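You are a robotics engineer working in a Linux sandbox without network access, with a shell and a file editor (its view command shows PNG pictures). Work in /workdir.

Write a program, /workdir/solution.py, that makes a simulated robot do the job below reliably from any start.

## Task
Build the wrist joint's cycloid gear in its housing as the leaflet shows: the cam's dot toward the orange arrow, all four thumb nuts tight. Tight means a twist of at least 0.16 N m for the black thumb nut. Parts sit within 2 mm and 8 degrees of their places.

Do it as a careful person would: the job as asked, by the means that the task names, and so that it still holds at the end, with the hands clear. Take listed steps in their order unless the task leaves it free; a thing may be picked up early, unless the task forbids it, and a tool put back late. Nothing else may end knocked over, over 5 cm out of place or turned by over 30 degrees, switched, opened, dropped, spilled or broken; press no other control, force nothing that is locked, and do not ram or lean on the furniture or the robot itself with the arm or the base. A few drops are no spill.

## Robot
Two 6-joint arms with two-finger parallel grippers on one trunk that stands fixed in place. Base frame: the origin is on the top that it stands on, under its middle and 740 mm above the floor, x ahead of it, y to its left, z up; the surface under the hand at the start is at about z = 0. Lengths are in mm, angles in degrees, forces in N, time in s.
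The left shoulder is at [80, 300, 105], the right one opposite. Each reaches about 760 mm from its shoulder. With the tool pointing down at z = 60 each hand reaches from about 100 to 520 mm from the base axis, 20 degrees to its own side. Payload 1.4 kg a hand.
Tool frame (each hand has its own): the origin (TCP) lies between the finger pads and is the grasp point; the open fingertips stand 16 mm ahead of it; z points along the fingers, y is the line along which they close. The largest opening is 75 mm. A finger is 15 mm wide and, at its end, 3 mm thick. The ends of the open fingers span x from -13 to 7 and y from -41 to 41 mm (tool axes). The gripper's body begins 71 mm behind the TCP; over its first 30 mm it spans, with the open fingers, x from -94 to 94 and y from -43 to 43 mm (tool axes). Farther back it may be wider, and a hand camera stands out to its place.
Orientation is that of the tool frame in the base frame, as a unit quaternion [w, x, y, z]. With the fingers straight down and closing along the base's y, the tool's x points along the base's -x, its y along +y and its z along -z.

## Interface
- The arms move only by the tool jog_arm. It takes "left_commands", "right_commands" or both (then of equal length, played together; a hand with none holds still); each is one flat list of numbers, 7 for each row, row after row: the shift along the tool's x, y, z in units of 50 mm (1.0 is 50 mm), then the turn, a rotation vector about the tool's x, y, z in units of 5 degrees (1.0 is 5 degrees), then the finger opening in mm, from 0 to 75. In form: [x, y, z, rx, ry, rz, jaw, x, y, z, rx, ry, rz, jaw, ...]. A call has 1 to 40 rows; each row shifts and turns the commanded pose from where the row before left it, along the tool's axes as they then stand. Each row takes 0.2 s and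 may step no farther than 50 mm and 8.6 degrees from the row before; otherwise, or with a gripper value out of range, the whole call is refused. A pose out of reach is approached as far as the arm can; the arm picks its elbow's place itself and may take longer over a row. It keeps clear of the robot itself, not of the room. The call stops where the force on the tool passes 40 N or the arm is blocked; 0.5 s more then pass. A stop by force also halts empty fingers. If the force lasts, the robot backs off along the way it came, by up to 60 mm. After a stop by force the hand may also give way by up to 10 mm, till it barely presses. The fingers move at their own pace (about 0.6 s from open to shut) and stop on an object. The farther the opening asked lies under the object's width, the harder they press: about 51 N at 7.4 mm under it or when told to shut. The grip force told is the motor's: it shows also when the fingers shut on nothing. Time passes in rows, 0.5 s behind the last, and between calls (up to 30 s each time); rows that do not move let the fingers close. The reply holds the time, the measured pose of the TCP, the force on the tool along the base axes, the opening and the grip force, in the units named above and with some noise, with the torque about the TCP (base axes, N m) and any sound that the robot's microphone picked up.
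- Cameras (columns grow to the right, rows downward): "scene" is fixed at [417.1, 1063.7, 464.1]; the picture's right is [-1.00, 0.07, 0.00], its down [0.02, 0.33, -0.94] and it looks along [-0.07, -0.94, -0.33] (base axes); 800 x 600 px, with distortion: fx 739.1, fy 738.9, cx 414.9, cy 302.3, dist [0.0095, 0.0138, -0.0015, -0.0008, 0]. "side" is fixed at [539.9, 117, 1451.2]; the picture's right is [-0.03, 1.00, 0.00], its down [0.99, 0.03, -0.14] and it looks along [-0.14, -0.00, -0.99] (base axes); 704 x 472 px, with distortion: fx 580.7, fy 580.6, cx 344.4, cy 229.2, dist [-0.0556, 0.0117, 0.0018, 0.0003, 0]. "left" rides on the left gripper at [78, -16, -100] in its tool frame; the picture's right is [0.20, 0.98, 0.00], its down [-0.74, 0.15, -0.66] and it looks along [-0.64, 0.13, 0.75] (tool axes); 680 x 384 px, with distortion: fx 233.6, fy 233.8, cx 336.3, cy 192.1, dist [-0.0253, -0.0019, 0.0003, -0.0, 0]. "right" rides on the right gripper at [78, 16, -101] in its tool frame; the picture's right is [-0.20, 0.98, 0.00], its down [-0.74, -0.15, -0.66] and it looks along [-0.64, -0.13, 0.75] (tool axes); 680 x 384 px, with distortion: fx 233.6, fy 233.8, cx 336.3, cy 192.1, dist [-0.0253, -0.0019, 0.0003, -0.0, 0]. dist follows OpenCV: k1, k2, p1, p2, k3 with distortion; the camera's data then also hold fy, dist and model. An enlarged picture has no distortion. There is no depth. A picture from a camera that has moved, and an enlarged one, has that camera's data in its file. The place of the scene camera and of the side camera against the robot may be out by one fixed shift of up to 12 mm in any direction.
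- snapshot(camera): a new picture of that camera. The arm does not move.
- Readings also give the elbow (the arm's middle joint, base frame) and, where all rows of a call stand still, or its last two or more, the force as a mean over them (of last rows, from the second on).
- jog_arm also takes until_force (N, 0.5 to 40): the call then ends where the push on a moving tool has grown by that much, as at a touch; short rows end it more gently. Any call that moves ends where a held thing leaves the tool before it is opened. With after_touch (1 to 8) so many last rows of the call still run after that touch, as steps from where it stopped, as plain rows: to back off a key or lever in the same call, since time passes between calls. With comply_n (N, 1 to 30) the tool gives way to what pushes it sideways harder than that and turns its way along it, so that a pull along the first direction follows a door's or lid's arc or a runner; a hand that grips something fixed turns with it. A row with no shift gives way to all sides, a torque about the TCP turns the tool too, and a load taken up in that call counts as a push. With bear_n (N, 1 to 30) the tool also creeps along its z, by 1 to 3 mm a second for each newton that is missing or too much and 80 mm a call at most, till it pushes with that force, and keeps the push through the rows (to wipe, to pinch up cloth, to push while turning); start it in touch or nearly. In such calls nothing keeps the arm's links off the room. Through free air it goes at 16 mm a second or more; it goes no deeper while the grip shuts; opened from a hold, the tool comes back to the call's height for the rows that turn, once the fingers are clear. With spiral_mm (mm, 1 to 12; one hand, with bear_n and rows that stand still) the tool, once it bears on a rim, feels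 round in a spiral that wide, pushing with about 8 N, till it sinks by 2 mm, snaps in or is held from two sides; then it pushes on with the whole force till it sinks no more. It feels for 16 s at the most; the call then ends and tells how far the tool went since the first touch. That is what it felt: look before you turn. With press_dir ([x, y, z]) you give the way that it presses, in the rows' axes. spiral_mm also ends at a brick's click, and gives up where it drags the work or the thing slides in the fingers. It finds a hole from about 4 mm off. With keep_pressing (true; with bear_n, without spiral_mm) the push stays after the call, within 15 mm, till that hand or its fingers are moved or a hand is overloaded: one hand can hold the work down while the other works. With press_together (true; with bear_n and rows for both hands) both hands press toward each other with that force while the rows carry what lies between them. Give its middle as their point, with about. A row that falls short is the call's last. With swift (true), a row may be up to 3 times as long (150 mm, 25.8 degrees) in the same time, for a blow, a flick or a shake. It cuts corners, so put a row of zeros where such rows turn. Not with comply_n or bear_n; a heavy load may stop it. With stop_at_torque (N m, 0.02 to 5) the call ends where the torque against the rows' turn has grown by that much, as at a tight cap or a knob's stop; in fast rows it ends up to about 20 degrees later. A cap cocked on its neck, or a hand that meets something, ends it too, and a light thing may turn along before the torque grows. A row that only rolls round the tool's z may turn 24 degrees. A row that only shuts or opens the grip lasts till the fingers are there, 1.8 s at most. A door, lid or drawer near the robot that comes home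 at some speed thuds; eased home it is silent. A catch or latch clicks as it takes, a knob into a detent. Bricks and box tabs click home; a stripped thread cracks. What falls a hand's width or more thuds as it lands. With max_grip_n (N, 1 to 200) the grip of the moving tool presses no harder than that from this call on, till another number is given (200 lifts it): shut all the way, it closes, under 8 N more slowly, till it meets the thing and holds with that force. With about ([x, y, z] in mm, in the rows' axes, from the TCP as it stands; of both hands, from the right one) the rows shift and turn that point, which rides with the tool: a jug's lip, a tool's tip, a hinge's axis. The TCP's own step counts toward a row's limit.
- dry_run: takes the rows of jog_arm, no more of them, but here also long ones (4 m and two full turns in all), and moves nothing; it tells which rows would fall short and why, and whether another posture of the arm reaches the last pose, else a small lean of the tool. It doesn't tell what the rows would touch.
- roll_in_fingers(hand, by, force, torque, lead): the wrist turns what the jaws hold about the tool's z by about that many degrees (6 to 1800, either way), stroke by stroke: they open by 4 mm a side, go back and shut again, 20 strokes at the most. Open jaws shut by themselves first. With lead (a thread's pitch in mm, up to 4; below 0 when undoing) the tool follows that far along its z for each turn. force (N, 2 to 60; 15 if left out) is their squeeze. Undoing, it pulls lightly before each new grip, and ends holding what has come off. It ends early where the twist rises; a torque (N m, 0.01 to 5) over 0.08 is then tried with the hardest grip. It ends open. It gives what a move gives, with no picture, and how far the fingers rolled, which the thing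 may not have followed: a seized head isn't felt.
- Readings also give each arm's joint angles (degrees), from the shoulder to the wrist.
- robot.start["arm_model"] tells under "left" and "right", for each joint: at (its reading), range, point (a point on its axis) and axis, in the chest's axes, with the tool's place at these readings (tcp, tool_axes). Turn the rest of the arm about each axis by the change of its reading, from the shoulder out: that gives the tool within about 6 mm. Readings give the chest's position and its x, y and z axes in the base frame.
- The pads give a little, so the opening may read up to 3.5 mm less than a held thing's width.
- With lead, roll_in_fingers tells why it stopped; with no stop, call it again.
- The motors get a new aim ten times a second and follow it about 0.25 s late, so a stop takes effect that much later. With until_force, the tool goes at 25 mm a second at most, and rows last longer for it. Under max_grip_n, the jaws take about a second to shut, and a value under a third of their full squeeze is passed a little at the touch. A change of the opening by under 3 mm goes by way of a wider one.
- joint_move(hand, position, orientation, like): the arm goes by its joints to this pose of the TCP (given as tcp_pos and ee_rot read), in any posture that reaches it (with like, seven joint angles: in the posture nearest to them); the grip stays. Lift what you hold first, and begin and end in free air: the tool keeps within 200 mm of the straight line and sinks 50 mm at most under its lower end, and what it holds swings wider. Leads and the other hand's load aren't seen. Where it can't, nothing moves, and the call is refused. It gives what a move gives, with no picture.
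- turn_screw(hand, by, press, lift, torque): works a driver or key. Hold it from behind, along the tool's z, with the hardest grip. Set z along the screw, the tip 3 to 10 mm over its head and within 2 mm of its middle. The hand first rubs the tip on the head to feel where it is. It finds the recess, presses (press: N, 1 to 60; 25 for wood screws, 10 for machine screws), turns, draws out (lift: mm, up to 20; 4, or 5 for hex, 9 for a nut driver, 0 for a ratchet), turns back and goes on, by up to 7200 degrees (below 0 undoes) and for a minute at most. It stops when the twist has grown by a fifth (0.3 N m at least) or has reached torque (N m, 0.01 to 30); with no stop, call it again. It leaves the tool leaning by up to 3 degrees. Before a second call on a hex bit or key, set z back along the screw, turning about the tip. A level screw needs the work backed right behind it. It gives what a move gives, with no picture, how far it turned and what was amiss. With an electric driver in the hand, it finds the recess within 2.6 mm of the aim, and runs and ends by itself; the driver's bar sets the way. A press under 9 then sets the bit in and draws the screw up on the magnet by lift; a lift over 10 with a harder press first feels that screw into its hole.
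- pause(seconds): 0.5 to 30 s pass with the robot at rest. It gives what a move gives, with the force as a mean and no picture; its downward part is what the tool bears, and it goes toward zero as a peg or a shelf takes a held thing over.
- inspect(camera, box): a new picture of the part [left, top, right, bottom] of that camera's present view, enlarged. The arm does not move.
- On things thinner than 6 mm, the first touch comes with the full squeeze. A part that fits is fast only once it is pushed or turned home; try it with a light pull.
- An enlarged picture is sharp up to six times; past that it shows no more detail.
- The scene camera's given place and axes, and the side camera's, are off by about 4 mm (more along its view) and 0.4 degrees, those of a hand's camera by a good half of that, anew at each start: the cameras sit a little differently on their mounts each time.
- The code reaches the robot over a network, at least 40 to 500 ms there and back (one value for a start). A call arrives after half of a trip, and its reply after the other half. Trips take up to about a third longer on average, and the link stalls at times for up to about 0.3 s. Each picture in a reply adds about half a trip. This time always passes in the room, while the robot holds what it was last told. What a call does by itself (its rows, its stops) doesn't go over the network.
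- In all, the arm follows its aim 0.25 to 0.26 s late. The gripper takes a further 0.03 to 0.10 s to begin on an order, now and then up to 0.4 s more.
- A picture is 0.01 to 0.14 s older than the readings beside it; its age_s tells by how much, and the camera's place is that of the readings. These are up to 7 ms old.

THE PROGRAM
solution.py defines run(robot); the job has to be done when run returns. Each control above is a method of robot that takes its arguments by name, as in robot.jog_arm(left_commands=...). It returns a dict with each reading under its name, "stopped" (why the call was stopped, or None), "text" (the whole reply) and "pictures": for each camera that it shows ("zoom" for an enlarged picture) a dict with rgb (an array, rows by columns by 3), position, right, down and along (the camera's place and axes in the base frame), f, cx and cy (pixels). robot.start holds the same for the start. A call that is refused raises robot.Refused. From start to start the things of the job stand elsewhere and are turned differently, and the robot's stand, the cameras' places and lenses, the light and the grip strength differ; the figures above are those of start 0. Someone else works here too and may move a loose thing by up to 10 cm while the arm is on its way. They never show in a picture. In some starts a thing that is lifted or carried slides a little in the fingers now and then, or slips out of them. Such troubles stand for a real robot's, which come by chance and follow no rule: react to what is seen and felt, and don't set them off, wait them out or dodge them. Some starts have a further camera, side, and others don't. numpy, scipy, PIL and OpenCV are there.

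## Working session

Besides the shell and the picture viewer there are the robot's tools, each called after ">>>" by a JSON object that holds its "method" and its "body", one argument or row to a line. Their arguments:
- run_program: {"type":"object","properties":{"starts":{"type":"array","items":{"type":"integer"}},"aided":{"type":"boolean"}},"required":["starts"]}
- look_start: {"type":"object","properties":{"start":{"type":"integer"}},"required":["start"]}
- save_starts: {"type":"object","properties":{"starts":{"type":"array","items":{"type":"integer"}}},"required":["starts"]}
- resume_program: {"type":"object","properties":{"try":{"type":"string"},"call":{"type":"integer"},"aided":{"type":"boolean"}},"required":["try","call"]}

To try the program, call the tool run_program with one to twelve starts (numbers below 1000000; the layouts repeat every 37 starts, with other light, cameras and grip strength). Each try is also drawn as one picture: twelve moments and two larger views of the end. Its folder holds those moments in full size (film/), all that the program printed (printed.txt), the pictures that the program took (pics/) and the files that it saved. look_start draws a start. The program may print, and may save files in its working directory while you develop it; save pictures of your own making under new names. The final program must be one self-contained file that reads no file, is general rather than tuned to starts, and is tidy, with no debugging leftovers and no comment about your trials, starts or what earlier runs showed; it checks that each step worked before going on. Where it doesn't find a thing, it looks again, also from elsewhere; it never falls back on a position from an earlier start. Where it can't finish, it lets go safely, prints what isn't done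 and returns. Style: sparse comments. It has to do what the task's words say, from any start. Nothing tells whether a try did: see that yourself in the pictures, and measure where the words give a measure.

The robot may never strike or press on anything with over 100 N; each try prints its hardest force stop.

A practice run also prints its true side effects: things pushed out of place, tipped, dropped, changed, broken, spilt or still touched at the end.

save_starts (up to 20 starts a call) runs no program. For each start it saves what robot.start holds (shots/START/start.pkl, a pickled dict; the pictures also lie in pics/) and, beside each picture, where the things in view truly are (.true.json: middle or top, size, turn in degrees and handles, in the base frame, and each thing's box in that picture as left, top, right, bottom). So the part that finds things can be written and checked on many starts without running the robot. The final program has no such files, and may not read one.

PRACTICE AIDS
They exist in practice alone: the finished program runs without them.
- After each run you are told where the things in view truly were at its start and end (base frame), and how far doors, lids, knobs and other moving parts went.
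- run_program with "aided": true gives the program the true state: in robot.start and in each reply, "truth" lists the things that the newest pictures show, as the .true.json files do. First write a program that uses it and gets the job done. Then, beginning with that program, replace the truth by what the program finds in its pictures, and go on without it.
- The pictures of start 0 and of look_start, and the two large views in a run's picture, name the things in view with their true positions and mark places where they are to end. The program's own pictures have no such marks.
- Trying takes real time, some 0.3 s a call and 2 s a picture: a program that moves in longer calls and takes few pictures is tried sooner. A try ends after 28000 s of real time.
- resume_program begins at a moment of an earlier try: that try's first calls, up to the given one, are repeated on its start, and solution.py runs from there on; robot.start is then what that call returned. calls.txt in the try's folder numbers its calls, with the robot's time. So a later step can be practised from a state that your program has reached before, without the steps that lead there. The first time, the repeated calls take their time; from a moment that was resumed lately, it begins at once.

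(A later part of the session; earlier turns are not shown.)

>>> {"method": "run_program", "body": {
  "starts": [0,18]
}}

```text
start 0: the program crashed; ended at 10 s after 5 calls; force stops 0; side effects: none; picture: runs/009_start0/film.png
truly, at the start (base frame, mm): eccentric cam middle [398.0, 217.0, 9.0], turned 151.0 degrees; bronze roller middle [437.0, 53.0, 8.0], turned 129.0 degrees; bronze roller middle [470.0, 155.0, 8.0], turned -99.0 degrees; bronze roller middle [725.0, 194.0, 8.0], turned -50.0 degrees; bronze roller middle [533.0, 258.0, 8.0], turned -103.0 degrees; bronze roller middle [496.0, 249.0, 8.0], turned -144.0 degrees; bronze roller middle [528.0, 340.0, 8.0], turned 64.0 degrees; bronze roller middle [295.0, 211.0, 8.0], turned -171.0 degrees; bronze roller middle [572.0, 398.0, 8.0], turned -78.0 degrees; cycloid disc middle [265.0, 296.0, 12.0], turned 118.0 degrees; output flange middle [90.0, 129.0, 20.0], turned 153.0 degrees; ball bearing middle [300.0, -251.0, 5.0], turned -135.0 degrees; gear cover middle [257.0, -53.0, 11.0], turned -133.0 degrees; black thumb nut middle [81.0, 27.0, 8.0], turned -90.0 degrees; black thumb nut middle [86.0, -72.0, 8.0], turned 84.0 degrees; black thumb nut middle [232.0, -201.0, 8.0], turned -112.0 degrees
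truly, at the end (base frame, mm): eccentric cam middle [398.0, 217.0, 9.0], turned 151.0 degrees; bronze roller middle [437.0, 53.0, 8.0], turned 129.0 degrees; bronze roller middle [470.0, 155.0, 8.0], turned -99.0 degrees; bronze roller middle [725.0, 194.0, 8.0], turned -50.0 degrees; bronze roller middle [533.0, 258.0, 8.0], turned -103.0 degrees; bronze roller middle [496.0, 249.0, 8.0], turned -144.0 degrees; bronze roller middle [528.0, 340.0, 8.0], turned 64.0 degrees; bronze roller middle [295.0, 211.0, 8.0], turned -171.0 degrees; bronze roller middle [572.0, 398.0, 8.0], turned -78.0 degrees; cycloid disc middle [265.0, 296.0, 12.0], turned 118.0 degrees; output flange middle [90.0, 129.0, 20.0], turned 153.0 degrees; ball bearing middle [300.0, -251.0, 5.0], turned -135.0 degrees; gear cover middle [257.0, -53.0, 11.0], turned -133.0 degrees; black thumb nut middle [81.0, 27.0, 8.0], turned -90.0 degrees; black thumb nut middle [86.0, -72.0, 8.0], turned 84.0 degrees; black thumb nut middle [232.0, -201.0, 8.0], turned -112.0 degrees
Traceback (most recent call last):
  File "solution.py", line 1295, in run
    s=Scout(robot); s.set_up(); t1=_NOW[0]
                    ~~~~~~~~^^
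  File "solution.py", line 1174, in set_up
    first = self.find_housing()
  File "solution.py", line 1073, in find_housing
    for _, guess in housing_guesses(arm.snapshot())[:2]:
                                    ~~~~~~~~~~~~^^
  File "solution.py", line 724, in snapshot
    return self.picture(self.robot.snapshot(camera=self.name), self.name)
           ~~~~~~~~~~~~^^^^^^^^^^^^^^^^^^^^^^^^^^^^^^^^^^^^^^^^^^^^^^^^^^
  File "solution.py", line 717, in picture
    self.read(reply)
    ~~~~~~~~~^^^^^^^
  File "solution.py", line 642, in read
    w, x, y, z = reply[self.name + "_ee_rot"]
                 ~~~~~^^^^^^^^^^^^^^^^^^^^^^^
KeyError: 'left_ee_rot'

start 18: the program crashed; ended at 9 s after 4 calls; force stops 0; side effects: none; picture: runs/009_start18/film.png
truly, at the start (base frame, mm): eccentric cam middle [288.0, -176.0, 9.0], turned -165.0 degrees; bronze roller middle [506.0, -46.0, 8.0], turned -115.0 degrees; bronze roller middle [171.0, 59.0, 8.0], turned 145.0 degrees; bronze roller middle [325.0, -191.0, 8.0], turned -130.0 degrees; bronze roller middle [297.0, 283.0, 8.0], turned 161.0 degrees; bronze roller middle [79.0, 136.0, 8.0], turned -154.0 degrees; bronze roller middle [140.0, 90.0, 8.0], turned 40.0 degrees; bronze roller middle [318.0, 12.0, 8.0], turned -67.0 degrees; bronze roller middle [293.0, 100.0, 8.0], turned 88.0 degrees; cycloid disc middle [240.0, -96.0, 12.0], turned 15.0 degrees; output flange middle [678.0, -270.0, 20.0], turned 168.0 degrees; ball bearing middle [337.0, -301.0, 5.0], turned -158.0 degrees; gear cover middle [507.0, -193.0, 11.0], turned 53.0 degrees; black thumb nut middle [773.0, -135.0, 8.0], turned 138.0 degrees; black thumb nut middle [485.0, -371.0, 8.0], turned -73.0 degrees; black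 thumb nut middle [642.0, -420.0, 8.0], turned 68.0 degrees
truly, at the end (base frame, mm): eccentric cam middle [288.0, -176.0, 9.0], turned -165.0 degrees; bronze roller middle [506.0, -46.0, 8.0], turned -115.0 degrees; bronze roller middle [171.0, 59.0, 8.0], turned 145.0 degrees; bronze roller middle [325.0, -191.0, 8.0], turned -130.0 degrees; bronze roller middle [297.0, 283.0, 8.0], turned 161.0 degrees; bronze roller middle [79.0, 136.0, 8.0], turned -154.0 degrees; bronze roller middle [140.0, 90.0, 8.0], turned 40.0 degrees; bronze roller middle [318.0, 12.0, 8.0], turned -67.0 degrees; bronze roller middle [293.0, 100.0, 8.0], turned 88.0 degrees; cycloid disc middle [240.0, -96.0, 12.0], turned 15.0 degrees; output flange middle [678.0, -270.0, 20.0], turned 168.0 degrees; ball bearing middle [337.0, -301.0, 5.0], turned -158.0 degrees; gear cover middle [507.0, -193.0, 11.0], turned 53.0 degrees; black thumb nut middle [773.0, -135.0, 8.0], turned 138.0 degrees; black thumb nut middle [485.0, -371.0, 8.0], turned -73.0 degrees; black thumb nut middle [642.0, -420.0, 8.0], turned 68.0 degrees
Traceback (most recent call last):
  File "solution.py", line 1295, in run
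    s=Scout(robot); s.set_up(); t1=_NOW[0]
                    ~~~~~~~~^^
  File "solution.py", line 1174, in set_up
    first = self.find_housing()
  File "solution.py", line 1073, in find_housing
    for _, guess in housing_guesses(arm.snapshot())[:2]:
                                    ~~~~~~~~~~~~^^
  File "solution.py", line 724, in snapshot
    return self.picture(self.robot.snapshot(camera=self.name), self.name)
           ~~~~~~~~~~~~^^^^^^^^^^^^^^^^^^^^^^^^^^^^^^^^^^^^^^^^^^^^^^^^^^
  File "solution.py", line 717, in picture
    self.read(reply)
    ~~~~~~~~~^^^^^^^
  File "solution.py", line 642, in read
    w, x, y, z = reply[self.name + "_ee_rot"]
                 ~~~~~^^^^^^^^^^^^^^^^^^^^^^^
KeyError: 'left_ee_rot'
```

```bash
cd /workdir && ls -la . mod dev && cat build.sh && cat mod/10_geometry.py mod/15_dev.py mod/20_vision.py
```

```text
.:
total 448
drwxr-xr-x 11 agent agent   4096 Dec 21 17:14 .
drwxr-xr-x 22 root  root    4096 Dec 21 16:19 ..
-rw-r--r--  1 agent agent    770 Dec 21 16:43 Hs.pkl
drwxr-xr-x  2 agent agent   4096 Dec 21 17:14 __pycache__
-rwxr-xr-x  1 agent agent    220 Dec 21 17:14 build.sh
-rw-r--r--  1 agent agent 262707 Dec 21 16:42 calib.pkl
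drwxr-xr-x  2 agent agent   4096 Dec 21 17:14 dev
-rw-r--r--  1 agent agent   1123 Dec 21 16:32 e1.py
-rw-r--r--  1 agent agent   1802 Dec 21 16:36 e2.py
-rw-r--r--  1 agent agent    959 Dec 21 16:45 e3.py
-rw-r--r--  1 agent agent   1055 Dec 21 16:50 e4.py
-rw-r--r--  1 agent agent   1035 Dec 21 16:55 e5.py
-rw-r--r--  1 agent agent   6505 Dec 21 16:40 geo1.py
-rw-r--r--  1 agent agent   1730 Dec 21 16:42 geo2.py
-rw-r--r--  1 agent agent   1746 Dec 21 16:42 geo3.py
-rw-r--r--  1 agent agent   1637 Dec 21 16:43 geo4.py
-rw-r--r--  1 agent agent   1469 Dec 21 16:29 lay.py
drwxr-xr-x  2 agent agent   4096 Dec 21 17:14 mod
-rw-r--r--  1 agent agent    621 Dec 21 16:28 mont.py
-rw-r--r--  1 agent agent    641 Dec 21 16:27 montage.py
drwxr-xr-x  2 agent agent   4096 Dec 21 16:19 pics
drwxr-xr-x 25 agent agent   4096 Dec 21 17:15 runs
drwxr-xr-x 39 agent agent   4096 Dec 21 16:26 shots
-rw-r--r--  1 agent agent  63017 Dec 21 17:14 solution.py
drwxr-xr-x  2 agent agent   4096 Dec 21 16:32 src
drwxr-xr-x  3 agent agent   4096 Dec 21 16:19 start0
-rw-r--r--  1 agent agent   1115 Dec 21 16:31 t1.py
-rw-r--r--  1 agent agent    860 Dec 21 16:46 t2.py
-rw-r--r--  1 agent agent   1098 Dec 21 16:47 t3.py
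-rw-r--r--  1 agent agent    789 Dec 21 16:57 t4.py
drwxr-xr-x  2 agent agent   4096 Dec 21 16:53 v

dev:
total 72
drwxr-xr-x  2 agent agent  4096 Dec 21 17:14 .
drwxr-xr-x 11 agent agent  4096 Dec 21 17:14 ..
-rw-r--r--  1 agent agent  1614 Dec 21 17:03 col.py
-rw-r--r--  1 agent agent  5167 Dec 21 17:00 dims.py
-rw-r--r--  1 agent agent  1836 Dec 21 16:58 dv.py
-rw-r--r--  1 agent agent   816 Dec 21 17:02 env.py
-rw-r--r--  1 agent agent  1152 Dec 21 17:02 env2.py
-rw-r--r--  1 agent agent   374 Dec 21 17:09 fing.py
-rw-r--r--  1 agent agent  1651 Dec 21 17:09 fing2.py
-rw-r--r--  1 agent agent 12443 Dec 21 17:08 gt.pkl
-rw-r--r--  1 agent agent  1098 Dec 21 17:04 gt.py
-rw-r--r--  1 agent agent  1280 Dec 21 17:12 safe.py
-rw-r--r--  1 agent agent  1690 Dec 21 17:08 wall.py
-rw-r--r--  1 agent agent   419 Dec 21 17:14 x_survey.py

mod:
total 88
drwxr-xr-x  2 agent agent  4096 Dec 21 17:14 .
drwxr-xr-x 11 agent agent  4096 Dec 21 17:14 ..
-rw-r--r--  1 agent agent  2438 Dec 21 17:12 10_geometry.py
-rw-r--r--  1 agent agent  1259 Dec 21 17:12 15_dev.py
-rw-r--r--  1 agent agent 12680 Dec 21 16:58 20_vision.py
-rw-r--r--  1 agent agent  4900 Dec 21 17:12 30_things.py
-rw-r--r--  1 agent agent  5792 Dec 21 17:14 40_body.py
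-rw-r--r--  1 agent agent  9246 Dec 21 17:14 45_arm.py
-rw-r--r--  1 agent agent  3306 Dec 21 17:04 50_sight.py
-rw-r--r--  1 agent agent  6905 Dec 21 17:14 60_room.py
-rw-r--r--  1 agent agent 16072 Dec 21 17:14 70_eyes.py
#!/bin/bash
# build.sh [final | extra.py]
cd /workdir
if [ "$1" = final ]; then cat mod/*.py | grep -v '#dev$' > solution.py; else cat mod/*.py $1 > solution.py; fi
python3 -m py_compile solution.py && wc -l solution.py
"""Builds the cycloid gear: cam, rollers, disc, flange, bearing, cover and four thumb nuts.

The arms are calibrated on the housing with their own cameras. Every part is found by colour, measured
by fitting its edges, checked in the fingers, set in with a light push and looked at again afterwards.
Lengths are in mm and angles in radians; poses are 4 x 4 matrices.
"""
from dataclasses import dataclass, field

import cv2
import numpy as np
from scipy.sparse.csgraph import dijkstra
from scipy.spatial.transform import Rotation

DEG = np.pi / 180
UP = np.array([0.0, 0.0, 1.0])
norm = np.linalg.norm


class Trouble(Exception):
    """A step did not work out."""


# ---------------------------------------------------------------- geometry

def spin(axis, angle):
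    angle = np.asarray(angle, float)
    i, j = (axis + 1) % 3, (axis + 2) % 3
    T = np.zeros(angle.shape + (4, 4))
    T[..., axis, axis] = T[..., 3, 3] = 1
    T[..., i, i] = T[..., j, j] = np.cos(angle)
    T[..., j, i] = np.sin(angle)
    T[..., i, j] = -np.sin(angle)
    return T


def shift(x=0.0, y=0.0, z=0.0):
    x, y, z = np.broadcast_arrays(x, y, z)
    T = np.zeros(x.shape + (4, 4)) + np.eye(4)
    T[..., 0, 3], T[..., 1, 3], T[..., 2, 3] = x, y, z
    return T


def upright(x, y, z, yaw=0.0):
    return shift(x, y, z) @ spin(2, yaw)


def inv(T):
    out = np.zeros_like(T)
    out[..., :3, :3] = np.swapaxes(T[..., :3, :3], -1, -2)
    out[..., :3, 3] = -np.einsum("...ij,...j->...i", out[..., :3, :3], T[..., :3, 3])
    out[..., 3, 3] = 1
    return out


def apply(T, points):
    return np.asarray(points, float) @ T[:3, :3].T + T[:3, 3]


def motion(step):
    """The pose for a rotation vector and a shift."""
    T = shift(*step[3:6])
    T[:3, :3] = cv2.Rodrigues(np.array(step[:3], float))[0]
    return T


def step_of(T):
    return np.r_[Rotation.from_matrix(T[:3, :3]).as_rotvec(), T[:3, 3]]


def unit(v):
    return v / (norm(v, axis=-1, keepdims=True) + 1e-12)


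def wrap(angle, period=2 * np.pi):
    return (angle + period / 2) % period - period / 2


def yaw_of(T):
    return np.arctan2(T[..., 1, 0] - T[..., 0, 1], T[..., 0, 0] + T[..., 1, 1])


def tilt_of(T):
    return np.arccos(np.clip(T[..., 2, 2], -1, 1))


def polar(radius, angle):
    return np.stack([radius * np.cos(angle), radius * np.sin(angle)], -1)


def ring_of(count, radius, first=0.0):
    return polar(radius, first + np.arange(count) * 2 * np.pi / count)


import time as _t, pickle as _p, os as _os  #dev
np.set_printoptions(precision=2, suppress=True, linewidth=250)  #dev
_T0 = _t.process_time(); _NOW = [0.0]; _N = [0]  #dev
def log(*a):  #dev
    with open("log.txt", "a") as f: print("%6.1f %5.0f" % (_NOW[0], _t.process_time() - _T0), *[round(float(x), 2) if isinstance(x, (float, np.floating)) else x for x in a], file=f)  #dev
def odd(reply):  #dev
    _NOW[0] = reply["time"]  #dev
    for l in reply["text"].split("\n"):  #dev
        if l.split(":")[0].replace("left_", "").replace("right_", "") not in ("time", "tcp_pos", "ee_rot", "force", "torque", "grip_width", "gripper_force", "joint angles", "elbow", "chest position", "chest axes", "mean force", "stops so far") and "joints allow" not in l: log("  !", l[:260])  #dev
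def show(name, picture, *items):  #dev
    im = (255 * (picture.rgb[:, :, ::-1] / 255.0) ** 0.8).astype("u1").copy(); _N[0] += 1  #dev
    for it, col in zip(items, [(0, 0, 255), (0, 255, 0), (255, 0, 255)] * 9):  #dev
        for u in outline(picture, *it)[1]: cv2.circle(im, tuple(int(x) for x in u * 16), 14, col, -1, cv2.LINE_AA, 4)  #dev
    _os.makedirs("ov", exist_ok=True); cv2.imwrite("ov_%03d_%s.jpg" % (_N[0], name.replace(" ", "_")), im, [1, 88]); return _N[0]  #dev
# ---------------------------------------------------------------- pictures and edge fitting

class Picture:
    def __init__(self, data):
        self.rgb = np.ascontiguousarray(data["rgb"])
        self.height, self.width = self.rgb.shape[:2]
        u, _, v = np.linalg.svd(np.array([data["right"], data["down"], data["along"]], float).T)
        self.told = shift(*data["position"])
        self.told[:3, :3] = u @ v
        self.place = self.told
        self.f = float(data["f"])
        self.K = np.array([[self.f, 0, data["cx"]], [0, data.get("fy") or self.f, data["cy"]], [0, 0, 1.0]])
        self.dist = np.zeros(5) if data.get("dist") is None else np.array(data["dist"], float)
        self.hand = None
        self.cache = {}

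    def pixels(self, points):
        """Where points given in the camera's frame show."""
        points = np.asarray(points, float)
        depth = np.maximum(points[..., 2], 1e-3)
        x, y = points[..., 0] / depth, points[..., 1] / depth
        k1, k2, p1, p2 = self.dist[:4]
        r = np.minimum(x * x + y * y, 4.0)
        gain = 1 + k1 * r + k2 * r * r
        x, y = x * gain + 2 * p1 * x * y + p2 * (r + 2 * x * x), y * gain + p1 * (r + 2 * y * y) + 2 * p2 * x * y
        return np.stack([x, y], -1) * self.K.diagonal()[:2] + self.K[:2, 2]

    def project(self, points):
        return self.pixels(apply(inv(self.place), points))

    def rays(self, uv):
        flat = cv2.undistortPoints(np.asarray(uv, float).reshape(-1, 1, 2), self.K, self.dist).reshape(-1, 2)
        return unit(np.c_[flat, np.ones(len(flat))]) @ self.place[:3, :3].T

    def on_level(self, uv, z):
        rays = self.rays(uv)
        return self.place[:3, 3] + rays * ((z - self.place[2, 3]) / np.minimum(rays[:, 2], -1e-3))[:, None]

    def inside(self, uv, border=3):
        return ((uv >= border) & (uv <= np.array([self.width, self.height]) - 1 - border)).all(-1)

    def tones(self):
        """The picture with its dark tones lifted, so that black parts show their edges."""
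        if "tones" not in self.cache:
            self.cache["tones"] = 90 * np.log(cv2.GaussianBlur(self.rgb.astype("f"), (0, 0), 0.8) + 20)
        return self.cache["tones"]

    def edge_maps(self, scale):
        """How clearly an edge of each of twelve directions passes each pixel of the shrunk picture."""
        if scale not in self.cache:
            small = cv2.resize(self.tones(), None, fx=scale, fy=scale, interpolation=cv2.INTER_AREA)
            gx, gy = cv2.Sobel(small, -1, 1, 0) / 8, cv2.Sobel(small, -1, 0, 1) / 8
            across = [norm(gx * np.cos(a) + gy * np.sin(a), axis=2) for a in np.arange(12) * np.pi / 12]
            clear = [np.maximum(across[k] - 1.5 * across[k - 6], 0) for k in range(12)]
            self.cache[scale] = [cv2.GaussianBlur((c / (c + 4)).astype("f"), (0, 0), 0.7) for c in clear]
        return self.cache[scale]


def behind_posts(points, eye, posts):
    """Which points upright cylinders (x, y, radius, bottom, top) hide from the eye."""
    posts = np.asarray(posts, float).reshape(-1, 1, 5)
    ray = eye - points
    rise = np.where(abs(ray[:, 2]) < 1e-6, 1e-6, ray[:, 2])
    ends = np.clip([(posts[..., 3] + 0.1 - points[:, 2]) / rise, (posts[..., 4] - 0.1 - points[:, 2]) / rise], 0, 1)
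    first, last = ends.min(0), ends.max(0)
    offset = points[:, :2] - posts[..., :2]
    t = np.clip(-(offset * ray[:, :2]).sum(-1) / ((ray[:, :2] ** 2).sum(-1) + 1e-9), first, last)
    return ((last > first) & (norm(offset + t[..., None] * ray[:, :2], axis=-1) < posts[..., 2] - 0.25)).any(0)


def behind_block(points, eye, planes):
    """Which points a convex block (rows of outward normal and offset) hides from the eye."""
    height = points @ planes[:, :3].T + planes[:, 3]
    rate = (eye - points) @ planes[:, :3].T
    t = -height / np.where(abs(rate) < 1e-9, 1e-9, rate)
    enter = np.where(rate < 0, t, 0).max(1).clip(0)
    leave = np.where(rate >= 0, t, 1).min(1).clip(None, 1)
    return enter < leave


def box_planes(low, high):
    return np.r_[np.c_[np.eye(3), -np.array(high)], np.c_[-np.eye(3), np.array(low)]]


class Shape:
    """The edges that a thing shows, and the solids with which it hides what lies behind."""

    def __init__(self):
        self.samples = np.zeros((0, 9))
        self.walls, self.posts, self.blocks = [], [], []

    def curve(self, points, tangents, facing=0.0):
        """Edge samples; with facing they count only where the eye lies to that side of them."""
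        rows = np.c_[points, unit(tangents), np.broadcast_to(facing, points.shape)]
        self.samples = np.r_[self.samples, rows]

    def line(self, a, b, spacing=3.0, facing=0.0):
        a, b = np.array(a, float), np.array(b, float)
        count = max(3, int(norm(b - a) / spacing))
        self.curve(a + (b - a) * (np.arange(count)[:, None] + 0.5) / count, np.tile(b - a, (count, 1)), facing)

    def circle(self, radius, z, centre=(0, 0), side=0, span=np.pi):
        """A level circle: all of it, the half near the eye (side 1) or the far half (side -1)."""
        count = int(np.clip(radius * span * 1.2, 10, 48))
        angle = ((np.arange(count) + 0.5) / count * 2 - 1) * span
        out = np.c_[polar(1.0, angle), np.zeros(count)]
        self.curve(out * radius + [*centre, z], np.cross(UP, out), out * side)

    def post(self, radius, bottom, top, centre=(0, 0), outline=True):
        self.posts.append((*centre, radius, bottom, top))
        if outline:
            self.walls.append(self.posts[-1])

    def plate(self, half, bottom, top):
        self.blocks.append(box_planes([0.3 - half, 0.3 - half, bottom + 0.1], [half - 0.3, half - 0.3, top - 0.1]))
        for k in range(4):
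            turn = spin(2, k * np.pi / 2)
            for z, side in ((top, -1), (bottom, 1)):
                self.line(*apply(turn, [[half, 4 - half, z], [half, half - 4, z]]), 4.0, side * turn[:3, 0])

    def hides(self, points, eye):
        hidden = behind_posts(points, eye, self.posts) if self.posts else np.zeros(len(points), bool)
        for planes in self.blocks:
            hidden |= behind_block(points, eye, planes)
        return hidden

    def edges(self, eye):
        rows = self.samples[((eye - self.samples[:, :3]) * self.samples[:, 6:]).sum(1) >= 0]
        points, tangents = [rows[:, :3]], [rows[:, 3:6]]
        for x, y, radius, bottom, top in self.walls:
            toward = eye[:2] - (x, y)
            half = np.arccos(min(1.0, radius / (norm(toward) + 1e-9)))
            z = np.linspace(bottom, top, int(np.clip((top - bottom) / 1.8, 3, 8)) + 2)[1:-1]
            for spot in polar(radius, np.arctan2(toward[1], toward[0]) + np.array([half, -half])) + (x, y):
                points.append(np.c_[np.tile(spot, (len(z), 1)), z])
                tangents.append(np.tile(UP, (len(z), 1)))
        points, tangents = np.vstack(points), np.vstack(tangents)
        shown = ~self.hides(points, eye)
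        return points[shown], tangents[shown]


@dataclass
class Fit:
    pose: np.ndarray
    quality: float = 0.0
    count: int = 0
    information: np.ndarray = None


def unhidden(picture, points, others):
    """Which points (room frame) show in the picture, given the hand and other (shape, pose) pairs."""
    shown = picture.inside(picture.project(points)) & (apply(inv(picture.place), points)[:, 2] > 20)
    if picture.hand:
        others = [*others, (picture.hand[0], picture.place @ picture.hand[1])]
    for shape, pose in others:
        if shown.any():
            back = inv(pose)
            shown[shown] = ~shape.hides(apply(back, points[shown]), apply(back, picture.place[:3, 3]))
    return shown


def outline(picture, shape, pose, others=()):
    """The visible edge samples of a shape: its points, their pixels and the edges' normals there."""
    seen = inv(picture.place) @ pose
    points, tangents = shape.edges(inv(seen)[:3, 3])
    shown = unhidden(picture, apply(pose, points), others)
    points, tangents = points[shown], tangents[shown]
    uv = picture.pixels(apply(seen, points))
    along = unit(picture.pixels(apply(seen, points + 0.1 * tangents)) - uv)
    return points, uv, np.c_[-along[:, 1], along[:, 0]]


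def nearest_edges(picture, uv, normals, reach):
    """How far along each normal the likeliest edge lies, and how strong it is."""
    pitch = max(0.5, reach / 16)
    steps = np.arange(-np.ceil(reach / pitch) - 2, np.ceil(reach / pitch) + 3) * pitch
    strips = []
    for aside in (-1.5, 0, 1.5):
        spots = (uv + aside * normals[:, ::-1] * (1, -1))[:, None] + steps[:, None] * normals[:, None]
        strips.append(cv2.remap(picture.tones(), spots.astype("f"), None, cv2.INTER_CUBIC,
                                borderMode=cv2.BORDER_REPLICATE))
    profile = sum(strips) / 3
    slope = norm(profile[:, 2:] - profile[:, :-2], axis=2) / (2 * pitch)
    crosswise = norm(strips[2] - strips[0], axis=2)[:, 2:-2] / 3
    before, middle, after, steps = slope[:, :-2], slope[:, 1:-1], slope[:, 2:], steps[2:-2]
    peaks = np.where((middle >= before) & (middle > after) & (middle > 1.6 * crosswise), middle, 0)
    best = (np.sqrt(peaks) * np.exp(-(steps / reach) ** 2)).argmax(1)
    a, b, c, strength = (v[np.arange(len(uv)), best] for v in (before, middle, after, peaks))
    return steps[best] + pitch * np.clip(0.5 * (a - c) / np.minimum(a - 2 * b + c, -1e-6), -1, 1), strength


def refine(pictures, shape, pose, spread, reach, others=(), expected=None):
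    """Fits a shape's pose to the edges within reach; spread is the doubt about the expected pose."""
    expected = pose if expected is None else expected
    prior = np.diag(1 / np.square(spread)) if np.ndim(spread) == 1 else np.linalg.inv(spread)
    fit = Fit(pose, information=np.zeros((6, 6)))
    for width in np.r_[np.geomspace(max(reach, 0.7), 0.5, 5), 0.5]:
        rows, total = [], 0
        for picture in pictures:
            points, uv, normals = outline(picture, shape, fit.pose, others)
            if len(points) == 0:
                continue
            seen = inv(picture.place) @ fit.pose
            C = apply(seen, points)
            pixel = np.median(C[:, 2]) / picture.f
            gap, strength = nearest_edges(picture, uv, normals, max(2.0, width / pixel))
            pull = np.c_[normals, -(normals * C[:, :2]).sum(1) / C[:, 2]] @ seen[:3, :3]
            pull *= (pixel * picture.f / C[:, 2])[:, None]
            rows.append(np.c_[np.cross(points, pull), pull, gap * pixel, np.clip(strength / 3, 0, 1) ** 2,
                              np.full(len(gap), np.hypot(0.5 * pixel, 0.1))][strength > 0.7])
            total += len(points)
        if sum(map(len, rows)) < 8:
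            return Fit(fit.pose, count=total, information=np.zeros((6, 6)))
        rows = np.vstack(rows)
        J, gap, trust, noise = rows[:, :6], rows[:, 6], rows[:, 7], rows[:, 8]
        drift, step = step_of(inv(expected) @ fit.pose), np.zeros(6)
        for _ in range(4):
            weight = trust / (2 * noise) ** 2 / (1 + ((gap - J @ step) / np.maximum(noise, width / 4)) ** 2)
            information = J.T @ (J * weight[:, None])
            step = np.linalg.solve(information + prior, J.T @ (weight * gap) - prior @ drift)
        fit = Fit(fit.pose @ motion(step), (abs(gap - J @ step) < 2 * noise).sum() / total, total, information)
    return fit


def scan(picture, shape, poses, span, others=(), size=90.0, keep=1):
    """Slides each guess up to span across the view; gives the poses whose edges match best."""
    found = []
    scale = None
    for pose in poses:
        _, uv, normals = outline(picture, shape, pose, others)
        if len(uv) < 12:
            continue
        centre = apply(inv(picture.place), pose[:3, 3])
        if scale is None:
            scale = min(1.0, round(size / max(np.ptp(uv, axis=0).max(), 1.0), 1) + 0.05)
            pad = int(np.clip(span * picture.f / centre[2] * scale, 2, 120))
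            maps = [np.pad(m, pad + 2, constant_values=0.1) for m in picture.edge_maps(scale)]
        cells = np.rint((uv + 0.5) * scale - 0.5).astype(int) + 2
        bins = np.rint(np.arctan2(normals[:, 1], normals[:, 0]) / np.pi * 12).astype(int) % 12
        score = sum(maps[b][v:v + 2 * pad + 1, u:u + 2 * pad + 1] for b, (u, v) in zip(bins, cells)) / (len(uv) + 10)
        for _ in range(keep):
            v, u = np.unravel_index(score.argmax(), score.shape)
            middle = uv.mean(0)
            a, b = picture.rays([middle, middle + (np.array([u, v]) - pad) / scale])
            found.append((float(score[v, u]), shift(*(b - a) * norm(centre)) @ pose))
            score[max(v - 3, 0):v + 4, max(u - 3, 0):u + 4] = 0
    return sorted(found, key=lambda item: -item[0])
```

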